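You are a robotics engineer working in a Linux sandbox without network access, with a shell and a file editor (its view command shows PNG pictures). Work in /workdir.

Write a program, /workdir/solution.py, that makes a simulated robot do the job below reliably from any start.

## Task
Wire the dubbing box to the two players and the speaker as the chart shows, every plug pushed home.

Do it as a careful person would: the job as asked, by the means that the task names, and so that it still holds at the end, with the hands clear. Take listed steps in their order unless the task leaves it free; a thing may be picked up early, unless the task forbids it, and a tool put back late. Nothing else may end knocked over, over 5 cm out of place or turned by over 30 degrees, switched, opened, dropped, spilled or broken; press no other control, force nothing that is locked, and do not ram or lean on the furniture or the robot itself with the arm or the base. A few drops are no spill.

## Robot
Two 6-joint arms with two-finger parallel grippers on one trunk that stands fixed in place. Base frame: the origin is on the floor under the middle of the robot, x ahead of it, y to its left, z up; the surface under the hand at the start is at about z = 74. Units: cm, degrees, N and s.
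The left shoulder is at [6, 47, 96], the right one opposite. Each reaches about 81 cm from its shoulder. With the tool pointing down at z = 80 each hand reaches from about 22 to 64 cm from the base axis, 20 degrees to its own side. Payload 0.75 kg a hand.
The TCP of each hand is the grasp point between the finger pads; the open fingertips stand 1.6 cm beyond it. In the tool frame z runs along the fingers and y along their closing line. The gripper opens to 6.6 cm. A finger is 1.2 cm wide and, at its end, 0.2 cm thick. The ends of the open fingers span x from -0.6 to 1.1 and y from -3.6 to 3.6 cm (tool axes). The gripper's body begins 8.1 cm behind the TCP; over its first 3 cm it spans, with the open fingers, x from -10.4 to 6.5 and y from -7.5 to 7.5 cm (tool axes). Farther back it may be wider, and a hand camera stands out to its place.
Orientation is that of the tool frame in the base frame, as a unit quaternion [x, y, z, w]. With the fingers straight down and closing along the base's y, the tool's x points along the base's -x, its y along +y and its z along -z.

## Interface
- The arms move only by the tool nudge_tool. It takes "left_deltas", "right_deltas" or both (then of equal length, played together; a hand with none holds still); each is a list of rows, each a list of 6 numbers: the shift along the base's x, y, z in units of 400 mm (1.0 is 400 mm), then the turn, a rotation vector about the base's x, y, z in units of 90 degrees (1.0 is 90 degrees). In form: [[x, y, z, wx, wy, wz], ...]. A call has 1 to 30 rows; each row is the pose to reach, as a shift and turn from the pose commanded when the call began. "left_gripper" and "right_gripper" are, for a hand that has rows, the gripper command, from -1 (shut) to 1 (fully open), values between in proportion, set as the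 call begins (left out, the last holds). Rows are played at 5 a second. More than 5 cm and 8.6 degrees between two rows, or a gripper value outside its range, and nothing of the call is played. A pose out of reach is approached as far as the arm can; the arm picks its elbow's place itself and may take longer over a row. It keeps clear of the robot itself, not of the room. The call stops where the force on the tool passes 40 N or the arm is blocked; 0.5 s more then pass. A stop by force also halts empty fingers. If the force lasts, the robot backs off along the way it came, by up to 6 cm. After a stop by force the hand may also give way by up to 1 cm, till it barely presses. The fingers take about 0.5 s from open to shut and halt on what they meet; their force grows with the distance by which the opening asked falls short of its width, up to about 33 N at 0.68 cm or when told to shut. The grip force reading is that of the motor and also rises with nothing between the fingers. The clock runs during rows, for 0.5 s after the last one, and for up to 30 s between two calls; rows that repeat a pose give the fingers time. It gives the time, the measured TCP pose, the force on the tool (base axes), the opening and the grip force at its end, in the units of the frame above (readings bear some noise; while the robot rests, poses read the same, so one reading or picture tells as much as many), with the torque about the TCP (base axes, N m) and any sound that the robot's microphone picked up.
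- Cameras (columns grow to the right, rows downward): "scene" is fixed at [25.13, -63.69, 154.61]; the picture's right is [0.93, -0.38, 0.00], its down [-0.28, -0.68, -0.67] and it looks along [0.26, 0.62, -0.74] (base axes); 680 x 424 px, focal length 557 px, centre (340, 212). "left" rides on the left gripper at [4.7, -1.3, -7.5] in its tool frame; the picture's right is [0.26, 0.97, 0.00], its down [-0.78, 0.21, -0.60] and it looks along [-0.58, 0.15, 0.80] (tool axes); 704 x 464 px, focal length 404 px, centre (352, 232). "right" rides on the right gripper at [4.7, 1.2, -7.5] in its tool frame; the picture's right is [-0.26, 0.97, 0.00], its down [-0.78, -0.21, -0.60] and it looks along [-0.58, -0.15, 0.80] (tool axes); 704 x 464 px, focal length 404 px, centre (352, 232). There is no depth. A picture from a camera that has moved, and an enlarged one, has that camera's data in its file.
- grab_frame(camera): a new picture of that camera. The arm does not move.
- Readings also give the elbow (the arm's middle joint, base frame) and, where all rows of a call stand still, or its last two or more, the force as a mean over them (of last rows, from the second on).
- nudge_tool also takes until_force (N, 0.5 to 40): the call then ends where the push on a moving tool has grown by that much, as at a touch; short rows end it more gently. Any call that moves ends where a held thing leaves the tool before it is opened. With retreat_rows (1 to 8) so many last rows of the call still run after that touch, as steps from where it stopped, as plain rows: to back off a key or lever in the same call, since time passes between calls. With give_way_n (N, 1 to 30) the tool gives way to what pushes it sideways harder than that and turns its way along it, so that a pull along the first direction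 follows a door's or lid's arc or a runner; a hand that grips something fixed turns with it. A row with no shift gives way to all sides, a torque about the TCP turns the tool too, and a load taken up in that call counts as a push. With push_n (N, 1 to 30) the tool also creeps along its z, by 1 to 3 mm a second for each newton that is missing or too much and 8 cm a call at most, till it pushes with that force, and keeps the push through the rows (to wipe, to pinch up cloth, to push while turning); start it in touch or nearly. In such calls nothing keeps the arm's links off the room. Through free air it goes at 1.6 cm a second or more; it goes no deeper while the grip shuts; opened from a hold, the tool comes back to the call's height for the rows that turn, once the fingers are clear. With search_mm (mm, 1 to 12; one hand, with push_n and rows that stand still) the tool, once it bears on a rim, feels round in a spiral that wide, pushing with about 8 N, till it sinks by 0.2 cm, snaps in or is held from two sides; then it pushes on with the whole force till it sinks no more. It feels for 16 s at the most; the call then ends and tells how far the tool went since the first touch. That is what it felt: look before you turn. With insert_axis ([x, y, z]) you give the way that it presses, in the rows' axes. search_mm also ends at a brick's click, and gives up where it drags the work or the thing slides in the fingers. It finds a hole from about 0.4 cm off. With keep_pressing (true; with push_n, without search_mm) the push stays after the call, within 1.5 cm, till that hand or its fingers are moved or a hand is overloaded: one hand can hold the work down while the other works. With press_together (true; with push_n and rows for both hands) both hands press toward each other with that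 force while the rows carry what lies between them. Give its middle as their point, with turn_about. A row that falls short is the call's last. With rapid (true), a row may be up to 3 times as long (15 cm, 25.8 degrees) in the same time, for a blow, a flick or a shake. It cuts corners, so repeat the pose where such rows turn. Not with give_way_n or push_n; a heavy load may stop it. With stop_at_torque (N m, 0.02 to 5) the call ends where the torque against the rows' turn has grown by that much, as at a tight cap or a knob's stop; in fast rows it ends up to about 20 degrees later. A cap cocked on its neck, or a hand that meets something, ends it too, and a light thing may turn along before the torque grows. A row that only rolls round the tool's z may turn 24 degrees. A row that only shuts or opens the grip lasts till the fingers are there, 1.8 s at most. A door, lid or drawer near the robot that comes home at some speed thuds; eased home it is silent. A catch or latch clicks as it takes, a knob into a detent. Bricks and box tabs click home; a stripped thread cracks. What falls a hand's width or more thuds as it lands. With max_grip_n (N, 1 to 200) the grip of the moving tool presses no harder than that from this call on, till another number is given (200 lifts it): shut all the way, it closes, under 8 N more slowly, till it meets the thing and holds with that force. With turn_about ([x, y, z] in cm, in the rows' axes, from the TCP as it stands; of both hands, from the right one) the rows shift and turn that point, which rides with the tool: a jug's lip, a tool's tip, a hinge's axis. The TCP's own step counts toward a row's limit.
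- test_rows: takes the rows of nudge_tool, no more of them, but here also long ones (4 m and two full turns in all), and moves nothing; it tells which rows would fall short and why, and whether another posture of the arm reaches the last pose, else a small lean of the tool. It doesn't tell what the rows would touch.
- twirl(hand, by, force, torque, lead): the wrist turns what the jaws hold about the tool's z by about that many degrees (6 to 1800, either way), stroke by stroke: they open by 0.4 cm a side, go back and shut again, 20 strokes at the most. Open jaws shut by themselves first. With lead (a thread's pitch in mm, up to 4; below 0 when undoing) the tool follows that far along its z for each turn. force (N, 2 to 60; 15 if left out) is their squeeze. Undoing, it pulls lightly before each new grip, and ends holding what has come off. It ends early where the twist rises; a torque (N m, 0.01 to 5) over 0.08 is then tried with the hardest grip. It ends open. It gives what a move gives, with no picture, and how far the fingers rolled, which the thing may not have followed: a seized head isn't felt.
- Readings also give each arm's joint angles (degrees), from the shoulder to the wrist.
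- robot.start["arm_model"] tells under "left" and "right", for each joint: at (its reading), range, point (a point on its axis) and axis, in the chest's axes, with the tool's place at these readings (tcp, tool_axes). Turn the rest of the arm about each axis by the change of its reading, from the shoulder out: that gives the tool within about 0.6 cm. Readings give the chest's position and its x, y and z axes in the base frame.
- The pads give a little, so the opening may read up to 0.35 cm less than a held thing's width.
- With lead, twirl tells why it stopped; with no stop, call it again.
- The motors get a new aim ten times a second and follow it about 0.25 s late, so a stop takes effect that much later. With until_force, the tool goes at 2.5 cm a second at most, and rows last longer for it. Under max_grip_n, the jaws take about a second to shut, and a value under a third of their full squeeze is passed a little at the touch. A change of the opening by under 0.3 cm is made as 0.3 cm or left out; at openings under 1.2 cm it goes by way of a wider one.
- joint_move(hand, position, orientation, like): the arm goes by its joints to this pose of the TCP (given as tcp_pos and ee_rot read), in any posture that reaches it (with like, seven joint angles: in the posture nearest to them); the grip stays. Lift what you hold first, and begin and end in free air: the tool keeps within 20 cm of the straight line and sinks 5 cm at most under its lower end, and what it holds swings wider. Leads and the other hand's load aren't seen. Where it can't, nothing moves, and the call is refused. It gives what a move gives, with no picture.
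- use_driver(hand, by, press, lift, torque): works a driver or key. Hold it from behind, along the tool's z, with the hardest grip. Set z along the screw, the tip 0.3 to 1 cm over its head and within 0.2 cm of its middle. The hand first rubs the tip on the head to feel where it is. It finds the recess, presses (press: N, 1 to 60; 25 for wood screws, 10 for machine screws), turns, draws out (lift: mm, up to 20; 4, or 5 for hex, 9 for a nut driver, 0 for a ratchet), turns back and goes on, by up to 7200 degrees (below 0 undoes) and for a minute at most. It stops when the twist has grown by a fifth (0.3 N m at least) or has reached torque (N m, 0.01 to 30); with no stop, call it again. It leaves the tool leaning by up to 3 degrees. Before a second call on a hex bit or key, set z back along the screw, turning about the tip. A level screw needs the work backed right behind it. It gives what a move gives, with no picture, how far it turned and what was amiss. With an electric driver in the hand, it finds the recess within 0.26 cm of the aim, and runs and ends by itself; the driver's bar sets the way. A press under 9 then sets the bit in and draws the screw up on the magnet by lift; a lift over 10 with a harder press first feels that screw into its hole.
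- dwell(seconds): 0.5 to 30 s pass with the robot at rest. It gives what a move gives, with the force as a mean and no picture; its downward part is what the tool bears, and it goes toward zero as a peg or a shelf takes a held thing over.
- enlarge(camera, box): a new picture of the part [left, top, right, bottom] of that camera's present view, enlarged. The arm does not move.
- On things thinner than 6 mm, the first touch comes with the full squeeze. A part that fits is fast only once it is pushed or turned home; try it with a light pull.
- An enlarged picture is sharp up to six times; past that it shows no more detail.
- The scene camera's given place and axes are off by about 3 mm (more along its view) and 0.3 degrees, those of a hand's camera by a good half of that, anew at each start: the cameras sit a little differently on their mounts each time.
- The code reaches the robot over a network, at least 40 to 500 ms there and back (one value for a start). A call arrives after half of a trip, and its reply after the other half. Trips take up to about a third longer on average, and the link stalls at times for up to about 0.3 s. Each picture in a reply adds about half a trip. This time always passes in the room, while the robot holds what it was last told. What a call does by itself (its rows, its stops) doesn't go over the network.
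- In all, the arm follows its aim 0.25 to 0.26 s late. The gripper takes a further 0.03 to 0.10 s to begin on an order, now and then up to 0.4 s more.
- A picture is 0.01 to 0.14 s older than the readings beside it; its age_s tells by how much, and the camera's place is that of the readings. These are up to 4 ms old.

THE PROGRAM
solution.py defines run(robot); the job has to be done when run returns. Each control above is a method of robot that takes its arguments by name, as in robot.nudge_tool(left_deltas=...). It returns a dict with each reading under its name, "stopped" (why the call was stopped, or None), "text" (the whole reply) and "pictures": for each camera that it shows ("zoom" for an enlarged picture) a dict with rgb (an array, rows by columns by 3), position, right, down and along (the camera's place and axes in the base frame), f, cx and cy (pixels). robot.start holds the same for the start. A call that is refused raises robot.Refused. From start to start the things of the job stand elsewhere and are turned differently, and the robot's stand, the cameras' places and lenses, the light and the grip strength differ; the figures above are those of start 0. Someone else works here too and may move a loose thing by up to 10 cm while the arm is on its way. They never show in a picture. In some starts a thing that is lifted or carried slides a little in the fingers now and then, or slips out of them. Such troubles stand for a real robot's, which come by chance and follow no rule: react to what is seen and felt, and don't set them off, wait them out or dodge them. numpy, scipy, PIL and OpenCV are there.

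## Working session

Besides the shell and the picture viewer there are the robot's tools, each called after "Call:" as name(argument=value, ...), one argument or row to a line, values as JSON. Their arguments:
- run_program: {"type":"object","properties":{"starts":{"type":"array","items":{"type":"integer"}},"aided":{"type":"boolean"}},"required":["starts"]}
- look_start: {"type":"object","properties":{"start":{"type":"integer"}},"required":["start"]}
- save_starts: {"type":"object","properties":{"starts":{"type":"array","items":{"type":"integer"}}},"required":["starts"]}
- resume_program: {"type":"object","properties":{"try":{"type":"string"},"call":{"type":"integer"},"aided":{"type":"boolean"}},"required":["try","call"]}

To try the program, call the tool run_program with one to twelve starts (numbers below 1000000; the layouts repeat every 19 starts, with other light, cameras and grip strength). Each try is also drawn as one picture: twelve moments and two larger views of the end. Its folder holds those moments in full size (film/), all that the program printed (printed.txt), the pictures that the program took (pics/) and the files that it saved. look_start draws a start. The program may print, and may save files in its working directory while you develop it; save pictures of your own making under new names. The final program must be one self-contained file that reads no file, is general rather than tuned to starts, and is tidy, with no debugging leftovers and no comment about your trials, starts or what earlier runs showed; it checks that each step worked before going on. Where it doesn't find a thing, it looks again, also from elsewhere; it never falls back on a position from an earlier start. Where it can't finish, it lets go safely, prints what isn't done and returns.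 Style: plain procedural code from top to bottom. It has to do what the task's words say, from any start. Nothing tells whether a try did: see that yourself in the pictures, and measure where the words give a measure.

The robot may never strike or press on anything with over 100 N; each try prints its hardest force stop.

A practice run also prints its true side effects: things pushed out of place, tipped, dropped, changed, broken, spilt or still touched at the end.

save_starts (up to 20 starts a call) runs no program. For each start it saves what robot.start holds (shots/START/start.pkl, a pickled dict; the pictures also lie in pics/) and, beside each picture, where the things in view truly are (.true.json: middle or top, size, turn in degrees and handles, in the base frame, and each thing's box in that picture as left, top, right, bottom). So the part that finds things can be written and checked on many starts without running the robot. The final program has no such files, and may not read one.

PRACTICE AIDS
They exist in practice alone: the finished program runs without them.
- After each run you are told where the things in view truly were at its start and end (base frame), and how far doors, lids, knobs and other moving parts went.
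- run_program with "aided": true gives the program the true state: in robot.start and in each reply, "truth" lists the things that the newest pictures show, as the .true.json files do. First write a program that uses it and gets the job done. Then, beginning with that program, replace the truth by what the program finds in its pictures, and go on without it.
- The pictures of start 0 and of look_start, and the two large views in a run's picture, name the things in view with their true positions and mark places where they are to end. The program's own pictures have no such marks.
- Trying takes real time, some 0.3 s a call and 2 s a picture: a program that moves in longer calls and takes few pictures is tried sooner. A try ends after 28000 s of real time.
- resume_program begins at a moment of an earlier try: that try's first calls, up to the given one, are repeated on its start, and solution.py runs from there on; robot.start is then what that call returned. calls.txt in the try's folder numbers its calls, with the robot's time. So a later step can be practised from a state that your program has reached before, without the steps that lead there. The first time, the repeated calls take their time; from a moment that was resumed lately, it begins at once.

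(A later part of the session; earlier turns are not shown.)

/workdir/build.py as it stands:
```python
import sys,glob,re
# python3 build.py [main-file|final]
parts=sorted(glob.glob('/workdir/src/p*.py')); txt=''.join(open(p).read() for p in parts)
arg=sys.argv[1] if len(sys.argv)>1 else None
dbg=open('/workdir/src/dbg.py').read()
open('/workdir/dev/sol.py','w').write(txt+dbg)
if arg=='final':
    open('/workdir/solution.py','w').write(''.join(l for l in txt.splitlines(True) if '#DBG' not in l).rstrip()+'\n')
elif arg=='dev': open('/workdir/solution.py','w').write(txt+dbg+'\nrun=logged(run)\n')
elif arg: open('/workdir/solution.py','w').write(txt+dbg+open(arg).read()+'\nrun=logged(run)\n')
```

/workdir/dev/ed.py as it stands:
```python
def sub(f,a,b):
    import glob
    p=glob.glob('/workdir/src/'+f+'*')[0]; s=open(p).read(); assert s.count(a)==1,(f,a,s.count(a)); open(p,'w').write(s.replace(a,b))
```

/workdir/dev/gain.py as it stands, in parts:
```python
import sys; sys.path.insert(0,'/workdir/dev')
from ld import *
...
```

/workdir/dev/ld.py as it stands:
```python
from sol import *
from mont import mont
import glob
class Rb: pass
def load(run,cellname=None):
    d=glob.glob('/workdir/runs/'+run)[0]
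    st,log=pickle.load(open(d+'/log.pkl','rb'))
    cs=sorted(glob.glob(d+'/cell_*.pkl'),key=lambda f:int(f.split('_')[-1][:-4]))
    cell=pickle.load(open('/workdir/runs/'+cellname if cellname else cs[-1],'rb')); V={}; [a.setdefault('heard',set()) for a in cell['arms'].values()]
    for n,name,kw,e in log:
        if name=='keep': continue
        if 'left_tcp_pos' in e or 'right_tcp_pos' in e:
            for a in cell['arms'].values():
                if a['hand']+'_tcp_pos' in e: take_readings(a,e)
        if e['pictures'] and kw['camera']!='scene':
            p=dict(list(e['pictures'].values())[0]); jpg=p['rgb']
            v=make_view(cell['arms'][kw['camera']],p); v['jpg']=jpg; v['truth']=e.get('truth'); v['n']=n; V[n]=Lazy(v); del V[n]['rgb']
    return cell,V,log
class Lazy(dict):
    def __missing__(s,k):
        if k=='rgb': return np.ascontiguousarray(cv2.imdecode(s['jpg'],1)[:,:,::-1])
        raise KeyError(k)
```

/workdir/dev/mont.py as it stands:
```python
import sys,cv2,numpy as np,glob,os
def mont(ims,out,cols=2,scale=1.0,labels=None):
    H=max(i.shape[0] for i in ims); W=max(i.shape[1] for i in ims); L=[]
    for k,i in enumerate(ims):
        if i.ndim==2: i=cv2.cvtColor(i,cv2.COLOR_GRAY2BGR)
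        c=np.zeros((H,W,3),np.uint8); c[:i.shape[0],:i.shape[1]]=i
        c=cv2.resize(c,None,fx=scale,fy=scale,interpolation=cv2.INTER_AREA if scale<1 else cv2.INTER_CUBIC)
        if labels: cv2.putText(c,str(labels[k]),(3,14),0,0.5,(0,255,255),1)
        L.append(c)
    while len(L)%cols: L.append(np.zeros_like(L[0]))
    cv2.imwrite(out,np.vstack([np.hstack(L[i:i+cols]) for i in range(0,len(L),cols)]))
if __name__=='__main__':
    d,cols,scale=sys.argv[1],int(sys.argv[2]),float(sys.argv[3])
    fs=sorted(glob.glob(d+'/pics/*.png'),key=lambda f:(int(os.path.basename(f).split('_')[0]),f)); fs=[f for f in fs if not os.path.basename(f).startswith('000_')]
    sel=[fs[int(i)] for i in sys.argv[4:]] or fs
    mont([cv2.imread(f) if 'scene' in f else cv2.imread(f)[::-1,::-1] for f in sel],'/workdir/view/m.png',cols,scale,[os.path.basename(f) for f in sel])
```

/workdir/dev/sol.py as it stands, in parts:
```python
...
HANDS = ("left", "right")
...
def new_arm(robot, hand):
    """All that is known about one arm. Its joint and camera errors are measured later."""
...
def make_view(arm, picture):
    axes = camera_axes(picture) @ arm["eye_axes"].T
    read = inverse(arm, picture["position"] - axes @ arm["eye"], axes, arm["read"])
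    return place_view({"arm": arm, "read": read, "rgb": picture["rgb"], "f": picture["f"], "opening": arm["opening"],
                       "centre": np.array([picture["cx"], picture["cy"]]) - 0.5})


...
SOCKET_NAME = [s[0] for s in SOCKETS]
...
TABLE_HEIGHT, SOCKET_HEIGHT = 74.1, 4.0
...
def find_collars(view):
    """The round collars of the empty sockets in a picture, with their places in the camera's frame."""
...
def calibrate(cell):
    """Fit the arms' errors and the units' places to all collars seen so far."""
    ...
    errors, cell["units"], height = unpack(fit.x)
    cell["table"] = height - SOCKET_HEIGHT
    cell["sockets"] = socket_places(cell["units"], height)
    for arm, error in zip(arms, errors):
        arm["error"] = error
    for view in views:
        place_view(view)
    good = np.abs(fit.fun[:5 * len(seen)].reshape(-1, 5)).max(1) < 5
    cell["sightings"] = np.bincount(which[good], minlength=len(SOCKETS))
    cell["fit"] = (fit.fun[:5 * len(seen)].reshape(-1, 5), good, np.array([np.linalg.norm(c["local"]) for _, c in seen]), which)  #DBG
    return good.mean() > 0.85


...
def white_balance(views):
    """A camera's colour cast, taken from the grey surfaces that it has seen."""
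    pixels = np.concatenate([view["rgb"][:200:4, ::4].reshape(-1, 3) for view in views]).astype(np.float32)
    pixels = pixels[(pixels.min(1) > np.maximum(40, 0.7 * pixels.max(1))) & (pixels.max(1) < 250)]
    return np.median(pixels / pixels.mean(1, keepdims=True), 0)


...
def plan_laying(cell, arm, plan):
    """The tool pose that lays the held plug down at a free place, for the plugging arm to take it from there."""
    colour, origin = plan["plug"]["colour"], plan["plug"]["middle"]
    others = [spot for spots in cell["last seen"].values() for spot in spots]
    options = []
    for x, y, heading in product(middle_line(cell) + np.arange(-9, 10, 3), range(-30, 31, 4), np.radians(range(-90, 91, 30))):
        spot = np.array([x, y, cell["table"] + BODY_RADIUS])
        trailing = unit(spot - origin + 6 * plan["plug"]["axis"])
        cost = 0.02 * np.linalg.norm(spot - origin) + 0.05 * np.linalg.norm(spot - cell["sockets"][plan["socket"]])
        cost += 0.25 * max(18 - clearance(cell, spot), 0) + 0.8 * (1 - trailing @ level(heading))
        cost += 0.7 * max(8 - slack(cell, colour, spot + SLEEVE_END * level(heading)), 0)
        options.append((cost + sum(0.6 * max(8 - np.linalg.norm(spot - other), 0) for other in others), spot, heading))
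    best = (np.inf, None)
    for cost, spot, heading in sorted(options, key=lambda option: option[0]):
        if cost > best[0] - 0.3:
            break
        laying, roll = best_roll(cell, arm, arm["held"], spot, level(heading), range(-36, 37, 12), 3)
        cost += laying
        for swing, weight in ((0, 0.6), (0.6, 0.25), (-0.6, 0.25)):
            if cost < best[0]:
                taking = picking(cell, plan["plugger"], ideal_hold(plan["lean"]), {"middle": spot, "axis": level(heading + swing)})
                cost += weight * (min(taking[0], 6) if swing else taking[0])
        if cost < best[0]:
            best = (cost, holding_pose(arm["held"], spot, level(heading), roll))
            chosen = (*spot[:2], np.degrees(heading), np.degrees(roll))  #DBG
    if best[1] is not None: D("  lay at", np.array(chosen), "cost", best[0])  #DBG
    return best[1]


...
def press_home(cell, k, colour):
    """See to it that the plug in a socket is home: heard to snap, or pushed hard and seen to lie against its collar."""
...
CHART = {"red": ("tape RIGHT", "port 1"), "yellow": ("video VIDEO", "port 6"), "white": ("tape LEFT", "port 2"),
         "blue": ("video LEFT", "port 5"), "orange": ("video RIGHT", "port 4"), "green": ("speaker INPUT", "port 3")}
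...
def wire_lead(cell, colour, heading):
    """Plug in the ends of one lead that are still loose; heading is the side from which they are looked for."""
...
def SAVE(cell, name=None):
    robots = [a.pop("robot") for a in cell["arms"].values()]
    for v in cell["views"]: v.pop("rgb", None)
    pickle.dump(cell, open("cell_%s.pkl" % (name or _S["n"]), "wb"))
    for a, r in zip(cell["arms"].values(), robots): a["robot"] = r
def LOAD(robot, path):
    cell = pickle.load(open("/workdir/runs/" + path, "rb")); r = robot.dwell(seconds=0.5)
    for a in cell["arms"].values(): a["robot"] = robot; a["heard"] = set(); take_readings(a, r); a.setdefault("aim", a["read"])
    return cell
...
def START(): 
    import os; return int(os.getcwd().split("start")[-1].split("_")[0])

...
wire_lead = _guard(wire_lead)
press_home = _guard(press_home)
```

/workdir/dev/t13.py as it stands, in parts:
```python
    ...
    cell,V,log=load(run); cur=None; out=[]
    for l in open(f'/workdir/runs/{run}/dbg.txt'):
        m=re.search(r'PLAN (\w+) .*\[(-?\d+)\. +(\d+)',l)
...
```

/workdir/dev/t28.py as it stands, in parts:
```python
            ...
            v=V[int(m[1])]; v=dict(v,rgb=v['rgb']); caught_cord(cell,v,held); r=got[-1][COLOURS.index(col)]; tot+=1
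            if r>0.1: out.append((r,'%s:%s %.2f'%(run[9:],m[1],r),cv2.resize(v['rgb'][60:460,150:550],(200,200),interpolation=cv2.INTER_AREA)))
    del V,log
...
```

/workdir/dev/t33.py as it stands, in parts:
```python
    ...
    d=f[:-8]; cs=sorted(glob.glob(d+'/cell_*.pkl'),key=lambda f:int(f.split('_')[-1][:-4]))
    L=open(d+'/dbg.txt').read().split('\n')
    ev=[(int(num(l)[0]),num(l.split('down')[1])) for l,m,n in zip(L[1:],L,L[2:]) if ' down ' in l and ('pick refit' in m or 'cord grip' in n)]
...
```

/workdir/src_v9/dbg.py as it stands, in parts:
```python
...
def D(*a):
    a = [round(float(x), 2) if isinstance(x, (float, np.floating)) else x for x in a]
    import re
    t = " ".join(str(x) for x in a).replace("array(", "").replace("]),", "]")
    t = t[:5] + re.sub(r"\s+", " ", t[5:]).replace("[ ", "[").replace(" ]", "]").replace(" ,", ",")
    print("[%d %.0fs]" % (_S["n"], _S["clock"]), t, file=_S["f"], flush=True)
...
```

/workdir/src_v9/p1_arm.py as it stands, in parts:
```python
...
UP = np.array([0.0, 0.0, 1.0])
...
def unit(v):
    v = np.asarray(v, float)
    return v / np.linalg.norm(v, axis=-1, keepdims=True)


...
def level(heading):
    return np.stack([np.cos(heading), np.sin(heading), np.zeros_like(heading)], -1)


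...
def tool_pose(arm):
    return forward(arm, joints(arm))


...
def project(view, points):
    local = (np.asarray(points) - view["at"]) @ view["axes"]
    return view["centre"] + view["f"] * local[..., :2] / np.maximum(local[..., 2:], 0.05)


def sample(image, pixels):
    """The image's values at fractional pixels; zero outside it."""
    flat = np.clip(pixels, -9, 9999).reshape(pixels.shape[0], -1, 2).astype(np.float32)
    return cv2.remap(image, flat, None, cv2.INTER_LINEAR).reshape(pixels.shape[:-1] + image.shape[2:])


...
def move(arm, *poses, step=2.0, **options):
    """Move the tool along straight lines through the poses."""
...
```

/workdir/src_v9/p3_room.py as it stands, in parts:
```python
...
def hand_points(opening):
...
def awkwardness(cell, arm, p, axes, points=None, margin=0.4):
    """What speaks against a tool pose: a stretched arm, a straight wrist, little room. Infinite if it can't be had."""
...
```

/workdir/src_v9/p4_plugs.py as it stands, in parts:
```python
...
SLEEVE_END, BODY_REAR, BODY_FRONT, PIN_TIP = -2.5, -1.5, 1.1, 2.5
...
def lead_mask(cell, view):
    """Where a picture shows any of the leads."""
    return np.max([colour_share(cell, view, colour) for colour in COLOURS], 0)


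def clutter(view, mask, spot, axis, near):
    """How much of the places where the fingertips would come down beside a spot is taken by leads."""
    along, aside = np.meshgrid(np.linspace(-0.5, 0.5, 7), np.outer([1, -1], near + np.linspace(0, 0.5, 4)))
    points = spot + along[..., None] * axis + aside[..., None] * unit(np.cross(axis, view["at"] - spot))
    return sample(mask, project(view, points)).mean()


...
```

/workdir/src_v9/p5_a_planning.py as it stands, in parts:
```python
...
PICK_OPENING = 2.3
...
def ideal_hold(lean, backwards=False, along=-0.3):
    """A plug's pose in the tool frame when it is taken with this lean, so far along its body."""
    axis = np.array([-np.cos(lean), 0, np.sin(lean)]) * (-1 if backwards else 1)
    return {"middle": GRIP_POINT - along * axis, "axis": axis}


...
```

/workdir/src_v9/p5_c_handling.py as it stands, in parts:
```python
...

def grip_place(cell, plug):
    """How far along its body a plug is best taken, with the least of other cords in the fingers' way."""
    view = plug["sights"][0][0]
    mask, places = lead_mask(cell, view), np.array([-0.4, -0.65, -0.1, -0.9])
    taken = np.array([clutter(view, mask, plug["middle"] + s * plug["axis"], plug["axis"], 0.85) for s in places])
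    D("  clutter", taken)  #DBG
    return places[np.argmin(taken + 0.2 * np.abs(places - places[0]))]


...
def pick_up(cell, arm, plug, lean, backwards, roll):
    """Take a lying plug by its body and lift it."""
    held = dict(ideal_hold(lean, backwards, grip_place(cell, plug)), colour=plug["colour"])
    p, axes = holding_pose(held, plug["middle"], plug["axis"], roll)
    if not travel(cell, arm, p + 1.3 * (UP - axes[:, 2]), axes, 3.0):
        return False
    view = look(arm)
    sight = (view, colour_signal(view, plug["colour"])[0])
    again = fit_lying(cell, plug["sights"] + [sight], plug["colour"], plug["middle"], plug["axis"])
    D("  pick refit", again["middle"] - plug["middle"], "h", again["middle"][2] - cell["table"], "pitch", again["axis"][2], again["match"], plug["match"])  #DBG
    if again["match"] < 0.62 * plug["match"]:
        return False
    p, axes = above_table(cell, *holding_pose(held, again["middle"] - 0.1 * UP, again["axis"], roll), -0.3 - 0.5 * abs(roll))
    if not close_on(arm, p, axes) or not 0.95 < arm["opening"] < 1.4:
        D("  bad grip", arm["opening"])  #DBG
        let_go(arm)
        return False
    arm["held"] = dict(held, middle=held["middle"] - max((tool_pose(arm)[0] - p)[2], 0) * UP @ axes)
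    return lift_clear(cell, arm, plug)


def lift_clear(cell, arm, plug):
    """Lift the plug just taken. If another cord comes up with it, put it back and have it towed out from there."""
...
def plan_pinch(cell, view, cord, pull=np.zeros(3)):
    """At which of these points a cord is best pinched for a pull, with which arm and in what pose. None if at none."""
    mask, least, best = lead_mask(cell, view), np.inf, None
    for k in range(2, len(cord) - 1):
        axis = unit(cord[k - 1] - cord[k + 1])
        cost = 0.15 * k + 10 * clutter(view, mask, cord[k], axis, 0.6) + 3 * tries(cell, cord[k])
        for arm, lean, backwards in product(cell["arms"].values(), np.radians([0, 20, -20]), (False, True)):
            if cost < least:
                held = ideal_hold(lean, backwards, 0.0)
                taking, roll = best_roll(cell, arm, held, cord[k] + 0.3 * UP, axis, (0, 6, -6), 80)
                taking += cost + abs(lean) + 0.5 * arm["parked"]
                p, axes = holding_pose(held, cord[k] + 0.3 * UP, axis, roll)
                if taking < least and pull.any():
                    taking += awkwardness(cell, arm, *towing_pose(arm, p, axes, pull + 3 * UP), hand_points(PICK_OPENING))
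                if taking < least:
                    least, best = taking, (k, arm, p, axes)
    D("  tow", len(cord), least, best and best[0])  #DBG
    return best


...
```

```bash
cd /workdir && cat > dev/t34.py <<'E'
import sys,re,os; sys.path.insert(0,'/workdir/dev')
from ld import *
def over_pin(view, mask, middle, axis):
    along, aside = np.meshgrid(np.linspace(BODY_FRONT + 0.1, PIN_TIP + 0.2, 16), [0.3, 0.45, -0.3, -0.45])
    points = middle + along[..., None] * axis + aside[..., None] * unit(np.cross(axis, view["at"] - middle))
    return sample(mask, project(view, points))
out=[];tot=0
for d in sorted(sum([glob.glob('/workdir/runs/%s_start*'%r) for r in sys.argv[1:]],[])):
    run=os.path.basename(d)
    if not os.path.exists(d+'/log.pkl'): continue
    try: cell,V,log=load(run)
    except Exception as e: print(run,e); continue
    close=None; L=open(d+'/dbg.txt').read().splitlines()
    for i,l in enumerate(L):
        m=re.search(r'^\[(\d+) \S+ +close \S+ \[\(\[([^\]]*)\],? (-?\d+)',l)
        if m: close=(int(m[1]),np.array([float(x) for x in m[2].replace(',',' ').split()]),np.radians(int(m[3])))
        if ' clutter ' in l and close:
            n,mid,h=close; v=V[n]; v=dict(v,rgb=v['rgb']); tot+=1
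            s=over_pin(v,lead_mask(cell,v),mid,level(h)); r=min(s[:2].mean(),s[2:].mean())
            if r>0.05:
                c=project(v,mid+0.8*level(h)).astype(int); im=np.pad(v['rgb'],((100,100),(100,100),(0,0)))[max(c[1],0):max(c[1],0)+200,max(c[0],0):max(c[0],0)+200]
                if im.shape[:2]==(200,200): out.append((r,'%s:%s %.2f'%(run.replace('start',''),n,r),im.copy()))
    del V,log
out.sort(key=lambda o:-o[0]); print(tot,len(out),[round(float(o[0]),2) for o in out])
im=np.zeros((1000,1600,3),np.uint8)
for i,(r,t,a) in enumerate(out[:40]):
    cv2.putText(a,t,(2,12),0,.45,(255,255,0)); im[200*(i//8):200*(i//8+1),200*(i%8):200*(i%8+1)]=a
cv2.imwrite('/workdir/view/m.png',im[:,:,::-1])
E
time python3 dev/t34.py 024 027 037 039
```

```text
675 670 [0.6, 0.58, 0.55, 0.51, 0.5, 0.49, 0.49, 0.47, 0.47, 0.47, 0.46, 0.45, 0.45, 0.43, 0.43, 0.43, 0.42, 0.42, 0.4, 0.4, 0.4, 0.4, 0.4, 0.39, 0.39, 0.39, 0.37, 0.35, 0.34, 0.33, 0.33, 0.33, 0.33, 0.32, 0.31, 0.31, 0.31, 0.3, 0.3, 0.3, 0.3, 0.3, 0.29, 0.29, 0.29, 0.29, 0.29, 0.29, 0.28, 0.28, 0.28, 0.27, 0.27, 0.26, 0.26, 0.26, 0.25, 0.24, 0.24, 0.24, 0.22, 0.21, 0.21, 0.21, 0.21, 0.2, 0.2, 0.2, 0.2, 0.2, 0.19, 0.19, 0.19, 0.19, 0.19, 0.19, 0.19, 0.19, 0.19, 0.19, 0.19, 0.18, 0.18, 0.18, 0.18, 0.18, 0.18, 0.18, 0.18, 0.18, 0.18, 0.18, 0.18, 0.18, 0.18, 0.18, 0.17, 0.17, 0.17, 0.17, 0.17, 0.17, 0.17, 0.17, 0.17, 0.17, 0.17, 0.17, 0.17, 0.17, 0.17, 0.17, 0.17, 0.17, 0.17, 0.17, 0.17, 0.17, 0.17, 0.17, 0.17, 0.17, 0.16, 0.16, 0.16, 0.16, 0.16, 0.16, 0.16, 0.16, 0.16, 0.16, 0.16, 0.16, 0.16, 0.16, 0.16, 0.16, 0.16, 0.16, 0.16, 0.16, 0.16, 0.16, 0.16, 0.16, 0.16, 0.16, 0.16, 0.16, 0.16, 0.16, 0.16, 0.16, 0.16, 0.16, 0.16, 0.16, 0.16, 0.16, 0.16, 0.16, 0.16, 0.16, 0.16, 0.16, 0.16, 0.16, 0.16, 0.15, 0.15, 0.15, 0.15, 0.15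, 0.15, 0.15, 0.15, 0.15, 0.15, 0.15, 0.15, 0.15, 0.15, 0.15, 0.15, 0.15, 0.15, 0.15, 0.15, 0.15, 0.15, 0.15, 0.15, 0.15, 0.15, 0.15, 0.15, 0.15, 0.15, 0.15, 0.15, 0.15, 0.15, 0.15, 0.15, 0.15, 0.15, 0.15, 0.15, 0.15, 0.15, 0.15, 0.15, 0.15, 0.15, 0.15, 0.15, 0.15, 0.15, 0.15, 0.15, 0.15, 0.15, 0.15, 0.15, 0.15, 0.15, 0.15, 0.15, 0.15, 0.15, 0.15, 0.15, 0.15, 0.15, 0.15, 0.14, 0.14, 0.14, 0.14, 0.14, 0.14, 0.14, 0.14, 0.14, 0.14, 0.14, 0.14, 0.14, 0.14, 0.14, 0.14, 0.14, 0.14, 0.14, 0.14, 0.14, 0.14, 0.14, 0.14, 0.14, 0.14, 0.14, 0.14, 0.14, 0.14, 0.14, 0.14, 0.14, 0.14, 0.14, 0.14, 0.14, 0.14, 0.14, 0.14, 0.14, 0.14, 0.14, 0.14, 0.14, 0.14, 0.14, 0.14, 0.14, 0.14, 0.14, 0.14, 0.14, 0.14, 0.14, 0.14, 0.14, 0.14, 0.14, 0.14, 0.14, 0.14, 0.14, 0.14, 0.14, 0.14, 0.14, 0.14, 0.14, 0.14, 0.14, 0.14, 0.14, 0.14, 0.14, 0.14, 0.14, 0.14, 0.14, 0.14, 0.14, 0.14, 0.14, 0.14, 0.14, 0.14, 0.14, 0.14, 0.14, 0.13, 0.13, 0.13, 0.13, 0.13, 0.13, 0.13, 0.13, 0.13, 0.13, 0.13, 0.13, 0.13, 0.13, 0.13, 0.13, 0.13, 0.13, 0.13, 0.13, 0.13, 0.13, 0.13, 0.13, 0.13, 0.13, 0.13, 0.13, 0.13, 0.13, 0.13, 0.13, 0.13, 0.13, 0.13, 0.13, 0.13, 0.13, 0.13, 0.13, 0.13, 0.13, 0.13, 0.13, 0.13, 0.13, 0.13, 0.13, 0.13, 0.13, 0.13, 0.13, 0.13, 0.13, 0.13, 0.13, 0.13, 0.13, 0.13, 0.13, 0.13, 0.13, 0.13, 0.13, 0.13, 0.13, 0.13, 0.13, 0.13, 0.13, 0.13, 0.13, 0.13, 0.13, 0.13, 0.13, 0.13, 0.13, 0.13, 0.13, 0.13, 0.13, 0.13, 0.13, 0.13, 0.13, 0.13, 0.13, 0.13, 0.13, 0.13, 0.13, 0.13, 0.13, 0.13, 0.12, 0.12, 0.12, 0.12, 0.12, 0.12, 0.12, 0.12, 0.12, 0.12, 0.12, 0.12, 0.12, 0.12, 0.12, 0.12, 0.12, 0.12, 0.12, 0.12, 0.12, 0.12, 0.12, 0.12, 0.12, 0.12, 0.12, 0.12, 0.12, 0.12, 0.12, 0.12, 0.12, 0.12, 0.12, 0.12, 0.12, 0.12, 0.12, 0.12, 0.12, 0.12, 0.12, 0.12, 0.12, 0.12, 0.12, 0.12, 0.12, 0.12, 0.12, 0.12, 0.12, 0.12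, 0.12, 0.12, 0.12, 0.12, 0.12, 0.12, 0.12, 0.12, 0.12, 0.12, 0.12, 0.12, 0.12, 0.12, 0.12, 0.12, 0.12, 0.12, 0.12, 0.12, 0.12, 0.12, 0.12, 0.12, 0.12, 0.12, 0.12, 0.12, 0.12, 0.12, 0.12, 0.12, 0.12, 0.11, 0.11, 0.11, 0.11, 0.11, 0.11, 0.11, 0.11, 0.11, 0.11, 0.11, 0.11, 0.11, 0.11, 0.11, 0.11, 0.11, 0.11, 0.11, 0.11, 0.11, 0.11, 0.11, 0.11, 0.11, 0.11, 0.11, 0.11, 0.11, 0.11, 0.11, 0.11, 0.11, 0.11, 0.11, 0.11, 0.11, 0.11, 0.11, 0.11, 0.11, 0.11, 0.11, 0.11, 0.11, 0.11, 0.11, 0.11, 0.11, 0.11, 0.11, 0.11, 0.11, 0.11, 0.11, 0.11, 0.11, 0.11, 0.11, 0.11, 0.11, 0.11, 0.11, 0.11, 0.11, 0.11, 0.11, 0.11, 0.11, 0.11, 0.11, 0.11, 0.1, 0.1, 0.1, 0.1, 0.1, 0.1, 0.1, 0.1, 0.1, 0.1, 0.1, 0.1, 0.1, 0.1, 0.1, 0.1, 0.1, 0.1, 0.1, 0.1, 0.1, 0.1, 0.1, 0.1, 0.1, 0.1, 0.1, 0.1, 0.1, 0.1, 0.1, 0.1, 0.1, 0.1, 0.1, 0.1, 0.1, 0.1, 0.1, 0.1, 0.1, 0.1, 0.1, 0.09, 0.09, 0.09, 0.09, 0.09, 0.09, 0.09, 0.09, 0.09, 0.09, 0.09, 0.09, 0.09, 0.09, 0.09, 0.09, 0.09, 0.09, 0.09, 0.09, 0.09, 0.09, 0.09, 0.09, 0.08, 0.08, 0.08, 0.08, 0.08, 0.08, 0.08, 0.08, 0.08, 0.08, 0.07, 0.07, 0.07, 0.07, 0.07, 0.07, 0.06, 0.06, 0.06, 0.06, 0.05, 0.05, 0.05, 0.05]
real	1m50.972s
user	1m42.915s
sys	0m6.298s
```

View /workdir/view/m.png

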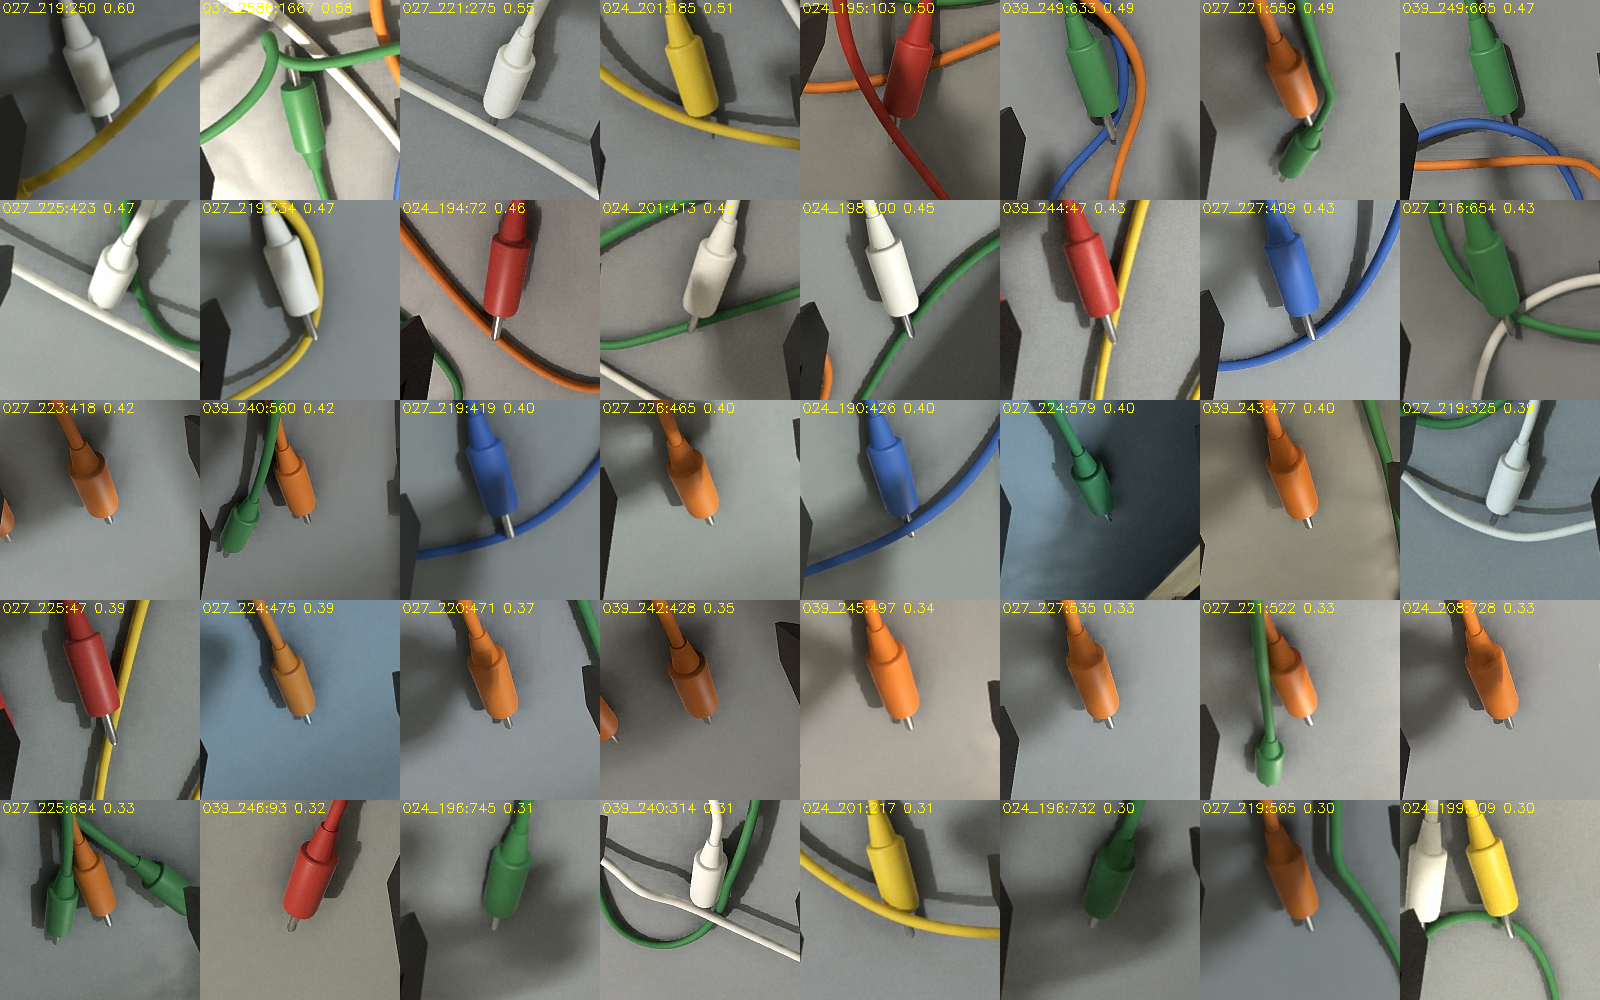

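```bash
cd /workdir && python3 - <<'E'
import sys; sys.path.insert(0,'dev')
from ed import *
sub('p5_c', '''def grip_place(cell, plug):
    """How far along its body a plug is best taken, with the least of other cords in the fingers' way."""
    view = plug["sights"][0][0]
    mask, places = lead_mask(cell, view), np.array([-0.4, -0.65, -0.1, -0.9])
    taken = np.array([clutter(view, mask, plug["middle"] + s * plug["axis"], plug["axis"], 0.85) for s in places])
    D("  clutter", taken)  #DBG
    return places[np.argmin(taken + 0.2 * np.abs(places - places[0]))]
''', '''def cords_near(cell, plug):
    """How far along its body a plug is taken with the least cord in the fingers' way, and whether a cord crosses its pin."""
    view = plug["sights"][0][0]
    mask, places = lead_mask(cell, view), np.array([-0.4, -0.65, -0.1, -0.9])
    *taken, at_pin = (clutter(view, mask, plug["middle"] + s * plug["axis"], plug["axis"], 0.85)
                      for s in (*places, BODY_FRONT + 0.5))
    D("  clutter", np.array(taken), "pin", at_pin)  #DBG
    return places[np.argmin(taken + 0.2 * np.abs(places - places[0]))], at_pin > 0.12
''')
sub('p5_c', '''    held = dict(ideal_hold(lean, backwards, grip_place(cell, plug)), colour=plug["colour"])
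''', '''    along, crossed = cords_near(cell, plug)
    held = dict(ideal_hold(lean, backwards, along), colour=plug["colour"])
''')
sub('p5_c', '''    return lift_clear(cell, arm, plug)
''', '''    back = tool_pose(arm)[0] + 0.3 * UP - 2.5 * unit(again["axis"] * [1, 1, 0])
    if crossed and awkwardness(cell, arm, back, axes, hand_points(PICK_OPENING)) < np.inf:
        move(arm, (back, axes), step=0.6)       # a cord that came up on the pin would keep the plug from going home
        D("  drawn back", tool_pose(arm)[0] - back, arm["force"])  #DBG
    return lift_clear(cell, arm, plug)
''')
E
python3 build.py
sed -i 's/s=over_pin(v,lead_mask(cell,v),mid,level(h)); r=min(s\[:2\].mean(),s\[2:\].mean())/r=clutter(v,lead_mask(cell,v),mid+1.6*level(h),level(h),0.85)/; s/if r>0.05:/if r>0.07:/; s/out\[:40\]/out[:80:2]/' dev/t34.py; time python3 dev/t34.py 024 027 037 039; sed -n 400,422p runs/040_start256/calls.txt | tr '\n' ';'
```

```text
675 103 [0.64, 0.51, 0.5, 0.48, 0.44, 0.44, 0.43, 0.41, 0.37, 0.37, 0.37, 0.35, 0.33, 0.33, 0.33, 0.32, 0.32, 0.32, 0.32, 0.32, 0.32, 0.32, 0.32, 0.31, 0.31, 0.31, 0.3, 0.3, 0.29, 0.29, 0.29, 0.28, 0.28, 0.27, 0.26, 0.26, 0.26, 0.26, 0.25, 0.25, 0.24, 0.24, 0.23, 0.22, 0.22, 0.22, 0.22, 0.21, 0.21, 0.21, 0.21, 0.21, 0.2, 0.19, 0.19, 0.19, 0.19, 0.19, 0.17, 0.16, 0.16, 0.15, 0.15, 0.15, 0.15, 0.15, 0.15, 0.14, 0.14, 0.14, 0.14, 0.14, 0.13, 0.13, 0.13, 0.13, 0.13, 0.13, 0.12, 0.12, 0.12, 0.12, 0.12, 0.11, 0.11, 0.11, 0.11, 0.11, 0.11, 0.11, 0.1, 0.1, 0.1, 0.09, 0.09, 0.09, 0.09, 0.09, 0.08, 0.08, 0.08, 0.08, 0.07]
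400 761.3 s nudge_tool;401 762.5 s nudge_tool;402 764.6 s nudge_tool;403 766.1 s nudge_tool;404 768.2 s nudge_tool;405 774.1 s nudge_tool;406 774.4 s grab_frame;407 777.2 s nudge_tool;408 777.5 s grab_frame;409 780.2 s nudge_tool;410 780.5 s grab_frame;411 785.1 s nudge_tool;412 785.6 s grab_frame;413 787.3 s nudge_tool;414 788.7 s nudge_tool;415 790.2 s nudge_tool;416 792.2 s nudge_tool;417 793.8 s nudge_tool;418 795.9 s nudge_tool;419 796.3 s enlarge;420 803.9 s nudge_tool;421 805.1 s nudge_tool;422 806.4 s nudge_tool;
real	1m50.104s
user	1m43.873s
sys	0m4.865s
```

View /workdir/view/m.png

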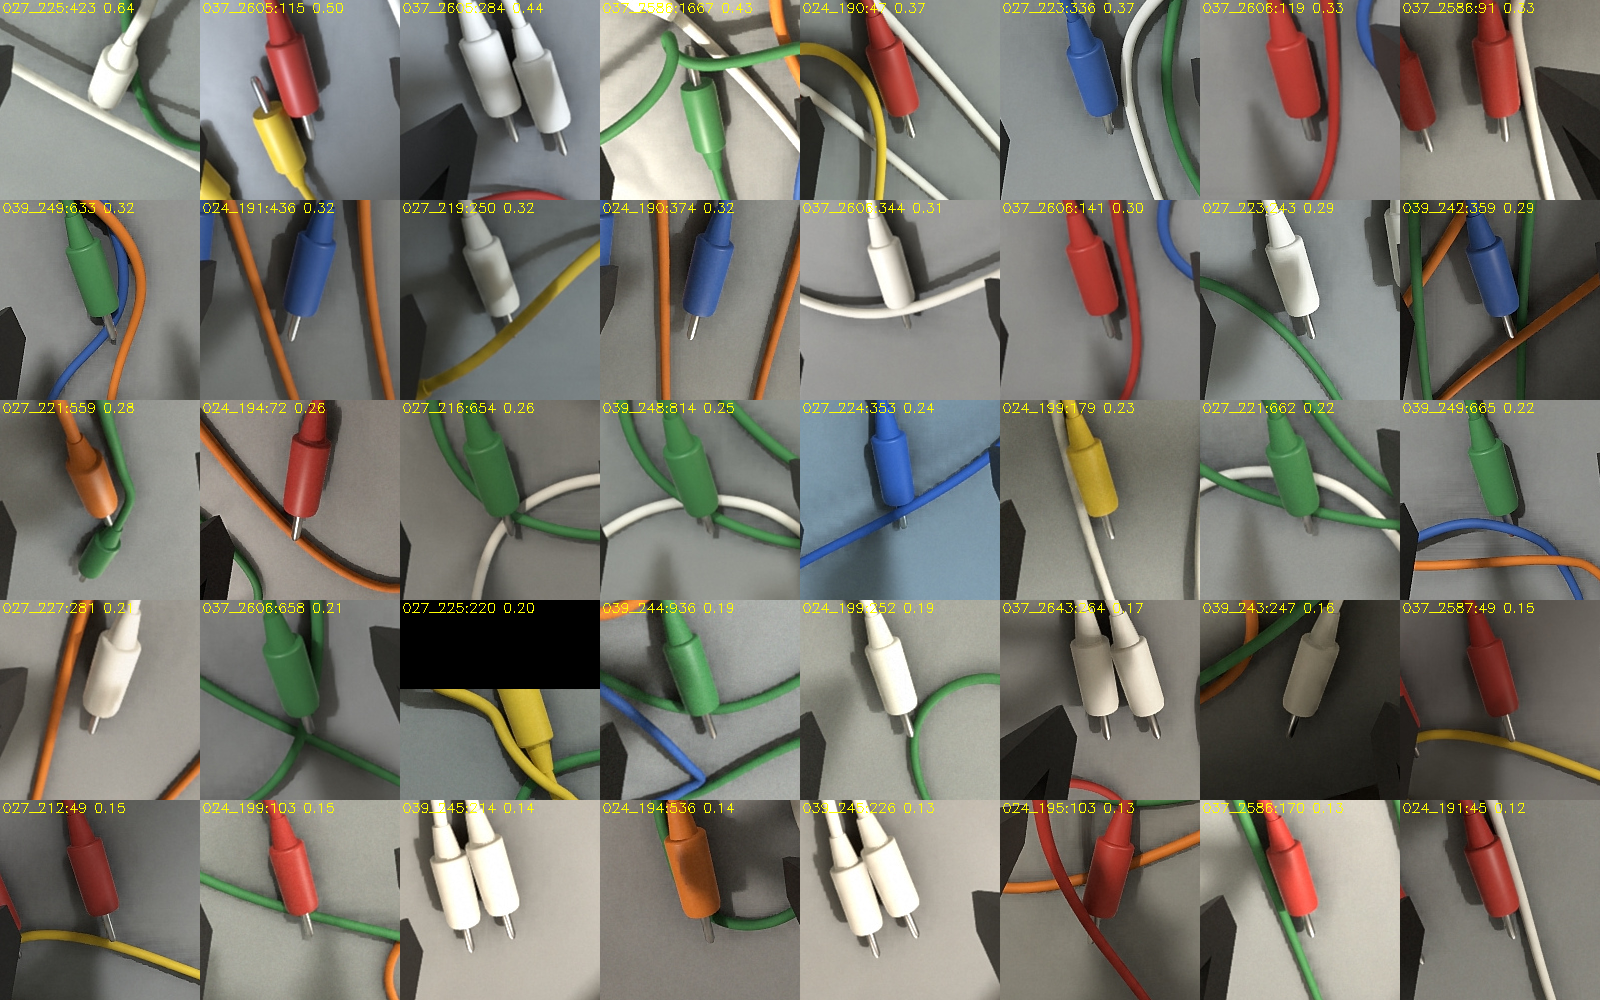

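Call:
save_starts(
  starts=[256],
)

```text
shots/256: start.pkl, pics/000_scene.true.json, pics/000_right.true.json, pics/000_left.true.json
```

```bash
cd /workdir && python3 - <<'E'
import sys; sys.path.insert(0,'dev')
from ed import *
sub('p4', '''def clutter(view, mask, spot, axis, near):
    """How much of the places where the fingertips would come down beside a spot is taken by leads."""
    along, aside = np.meshgrid(np.linspace(-0.5, 0.5, 7), np.outer([1, -1], near + np.linspace(0, 0.5, 4)))
    points = spot + along[..., None] * axis + aside[..., None] * unit(np.cross(axis, view["at"] - spot))
    return sample(mask, project(view, points)).mean()
''', '''def clutter(view, mask, spot, axis, near):
    """How much of a fingertip's room is taken by leads, on each side of a spot."""
    along, aside = np.meshgrid(np.linspace(-0.5, 0.5, 7), np.outer([1, -1], near + np.linspace(0, 0.5, 4)))
    points = spot + along[..., None] * axis + aside[..., None] * unit(np.cross(axis, view["at"] - spot))
    return sample(mask, project(view, points)).reshape(2, -1).mean(1)
''')
sub('p5_c', '''    *taken, at_pin = (clutter(view, mask, plug["middle"] + s * plug["axis"], plug["axis"], 0.85)
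                      for s in (*places, BODY_FRONT + 0.5))
    D("  clutter", np.array(taken), "pin", at_pin)  #DBG
    return places[np.argmin(taken + 0.2 * np.abs(places - places[0]))], at_pin > 0.12
''', '''    taken = np.array([clutter(view, mask, plug["middle"] + s * plug["axis"], plug["axis"], 0.85).mean() for s in places])
    at_pin = sum(clutter(view, mask, plug["middle"] + s * plug["axis"], plug["axis"], 0.7) for s in (BODY_FRONT, PIN_TIP - 0.3))
    D("  clutter", taken, "pin", at_pin)  #DBG
    return places[np.argmin(taken + 0.2 * np.abs(places - places[0]))], at_pin.min() > 0.2
''')
sub('p5_c', '''10 * clutter(view, mask, cord[k], axis, 0.6) +''', '''10 * clutter(view, mask, cord[k], axis, 0.6).mean() +''')
E
grep -n "clutter(" src/*.py | cut -c1-120; python3 build.py
sed -i 's/r=clutter(v,lead_mask(cell,v),mid+1.6\*level(h),level(h),0.85)/M=lead_mask(cell,v); r=sum(clutter(v,M,mid+s*level(h),level(h),0.7) for s in (1.1,2.2)).min()/; s/out\[:80:2\]/out[:40]/' dev/t34.py; time python3 dev/t34.py 024 027 037 039
```

```text
src/p4_plugs.py:244:def clutter(view, mask, spot, axis, near):
src/p5_c_handling.py:14:    taken = np.array([clutter(view, mask, plug["middle"] + s * plug["axis"], plug["axis"], 0.85)
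src/p5_c_handling.py:15:    at_pin = sum(clutter(view, mask, plug["middle"] + s * plug["axis"], plug["axis"], 0.7) for s
src/p5_c_handling.py:123:        cost = 0.15 * k + 10 * clutter(view, mask, cord[k], axis, 0.6).mean() + 3 * tries(cell,
675 69 [0.64, 0.61, 0.52, 0.52, 0.51, 0.48, 0.47, 0.47, 0.47, 0.44, 0.44, 0.44, 0.43, 0.39, 0.37, 0.36, 0.36, 0.35, 0.34, 0.33, 0.33, 0.32, 0.31, 0.3, 0.3, 0.3, 0.27, 0.26, 0.23, 0.21, 0.2, 0.19, 0.18, 0.17, 0.17, 0.14, 0.14, 0.13, 0.12, 0.12, 0.11, 0.11, 0.11, 0.11, 0.11, 0.1, 0.1, 0.1, 0.1, 0.1, 0.09, 0.09, 0.09, 0.09, 0.09, 0.08, 0.08, 0.08, 0.08, 0.08, 0.08, 0.08, 0.07, 0.07, 0.07, 0.07, 0.07, 0.07, 0.07]
real	1m48.771s
user	1m44.397s
sys	0m2.689s
```

View /workdir/view/m.png

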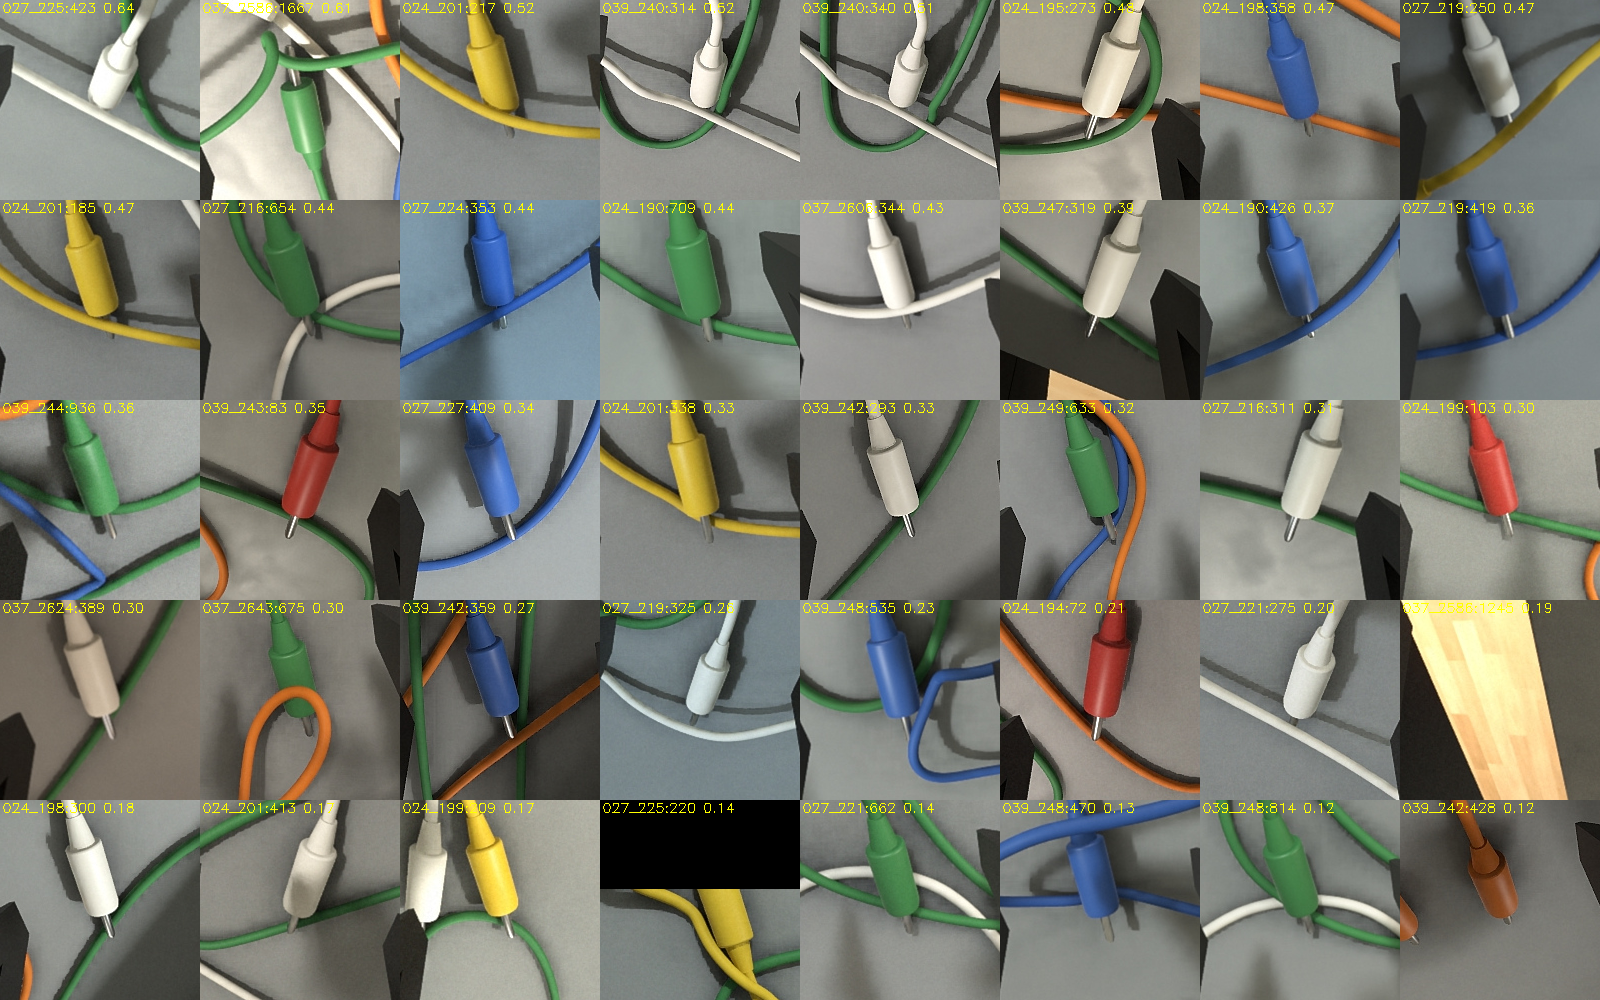

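```bash
cd /workdir && cat > dev/recell.py <<'E'
import sys,json,os,glob; sys.path.insert(0,'/workdir/dev')
from sol import *
run=sys.argv[1]; start=run.split('start')[1]
class R: pass
robot=R(); robot.start=pickle.load(open(f'/workdir/shots/{start}/start.pkl','rb'))
cell={"arms":{h:new_arm(robot,h) for h in HANDS},"table":TABLE_HEIGHT,"views":[],"plugged":{},"wiring":{c:[SOCKET_NAME.index(n) for n in ns] for c,ns in CHART.items()},"last seen":{c:[] for c in CHART}}
P=sorted(glob.glob(f'/workdir/runs/{run}/pics/*.png'),key=lambda p:int(os.path.basename(p).split('_')[0]))
P=[p for p in P if not os.path.basename(p).startswith('000')][:12]
for p in P:
    pic=json.load(open(p[:-3]+'json')); pic={k:np.array(v) if isinstance(v,list) else v for k,v in pic.items()}; pic['rgb']=np.ascontiguousarray(cv2.imread(p)[:,:,::-1])
    arm=cell['arms'][p.split('_')[-1][:-4]]; v=make_view(arm,pic); cell['views'].append(dict(v,collars=find_collars(v)))
    arm['cast']=white_balance([w for w in cell['views'] if w['arm'] is arm])
print(calibrate(cell),cell['sightings'],cell['units'],cell['table'])
os.chdir(f'/workdir/runs/{run}'); SAVE(cell,'survey')
E
python3 dev/recell.py 040_start256; ls runs/027_start224/cell_3* runs/037_start2606/cell_3* runs/024_start201/cell_2* | tr '\n' ' '
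cat > dev/e17.py <<'E'

def run(robot):
    path, colour = {256: ("040_start256/cell_survey.pkl", "blue"), 224: (CELL224, "blue"), 2606: (CELL2606, "white")}[START()]
    cell = LOAD(robot, path)
    for arm in cell["arms"].values():
        arm.setdefault("trim", np.zeros(2)); arm.setdefault("bumps", 0)
    if START() == 256:
        cell["plugged"] = {k: True for k in (1, 2, 3, 4, 7, 8, 9)}
        cell["last seen"]["blue"] = [np.array([33., -33, 74.6])]
        cell["arms"]["left"]["parked"] = True
        for arm in cell["arms"].values(): arm["aim"] = arm["read"]
    wire_lead(cell, colour, 0.0)
    for k in cell["wiring"][colour]:
        press_home(cell, k, colour)
    D("END", cell["plugged"])
E
```

```text
True [4 5 3 5 5 5 3 3 3 2 2 2] [[ 55.96   9.95   0.03]
 [ 56.06  -8.54  -0.01]
 [ 55.93 -28.79  -0.01]
 [ 54.92 -53.88  -0.1 ]] 74.08120891998959
runs/024_start201/cell_213.pkl runs/027_start224/cell_309.pkl runs/027_start224/cell_347.pkl runs/027_start224/cell_38.pkl runs/027_start224/cell_398.pkl runs/037_start2606/cell_340.pkl runs/037_start2606/cell_376.pkl runs/037_start2606/cell_383.pkl 
```

```bash
cd /workdir && sed -i 's#CELL224#"027_start224/cell_347.pkl"#; s#CELL2606#"037_start2606/cell_340.pkl"#' dev/e17.py && python3 build.py dev/e17.py
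```

```text
(no output)
```

Call:
resume_program(
  try="040_start256",
  call=408,
)

```text
start 256: the program ran to its end; ended at 1005 s after 133 calls; force stops 1, the hardest at 40 N; side effects: none; picture: runs/042_start256/film.png
truly, at the start (base frame, cm): green lead middle [33.4, -9.0, 74.3]; green plug middle [26.3, 11.2, 74.6], turned 15.0 degrees; green plug middle [30.2, 12.2, 74.6], turned 15.0 degrees; white lead middle [35.7, -44.0, 74.3]; white plug middle [30.4, -31.1, 74.6], turned 16.0 degrees; white plug middle [34.2, -30.1, 74.6], turned 16.0 degrees; red lead middle [44.7, -49.9, 74.5]; red plug middle [42.0, -40.7, 74.8], turned 9.0 degrees; red plug middle [46.0, -40.5, 74.6], turned 2.0 degrees; yellow lead middle [38.9, -38.1, 74.7]; yellow plug middle [39.7, -28.4, 74.7], turned -14.0 degrees; yellow plug middle [43.5, -29.6, 74.6], turned -19.0 degrees; blue lead middle [44.9, 4.0, 74.3]; blue plug middle [46.6, 18.2, 74.6], turned -15.0 degrees; blue plug middle [50.4, 17.1, 74.6], turned -15.0 degrees; orange lead middle [39.6, 2.6, 74.4]
truly, at the end (base frame, cm): green lead middle [33.6, -9.0, 74.3]; green plug middle [26.4, 11.2, 74.7], turned 16.0 degrees; green plug middle [30.2, 12.2, 74.7], turned 16.0 degrees; white lead middle [44.1, -14.3, 76.5]; white plug middle [55.0, -6.1, 78.2], turned -91.0 degrees; white plug middle [55.0, -22.5, 78.2], turned -89.0 degrees; red lead middle [46.5, -15.5, 76.1]; red plug middle [55.0, -10.5, 78.2], turned -90.0 degrees; red plug middle [55.0, -18.5, 78.2], turned -90.0 degrees; yellow lead middle [49.1, -46.7, 76.1]; yellow plug middle [54.6, -48.9, 78.2], turned -96.0 degrees; yellow plug middle [55.0, -38.5, 78.2], turned -90.0 degrees; blue lead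 middle [48.9, -47.5, 76.4]; blue plug middle [54.9, -34.5, 78.2], turned 79.0 degrees; blue plug middle [53.9, -53.3, 78.2], turned 84.0 degrees; orange lead middle [38.9, 2.7, 74.3]
```

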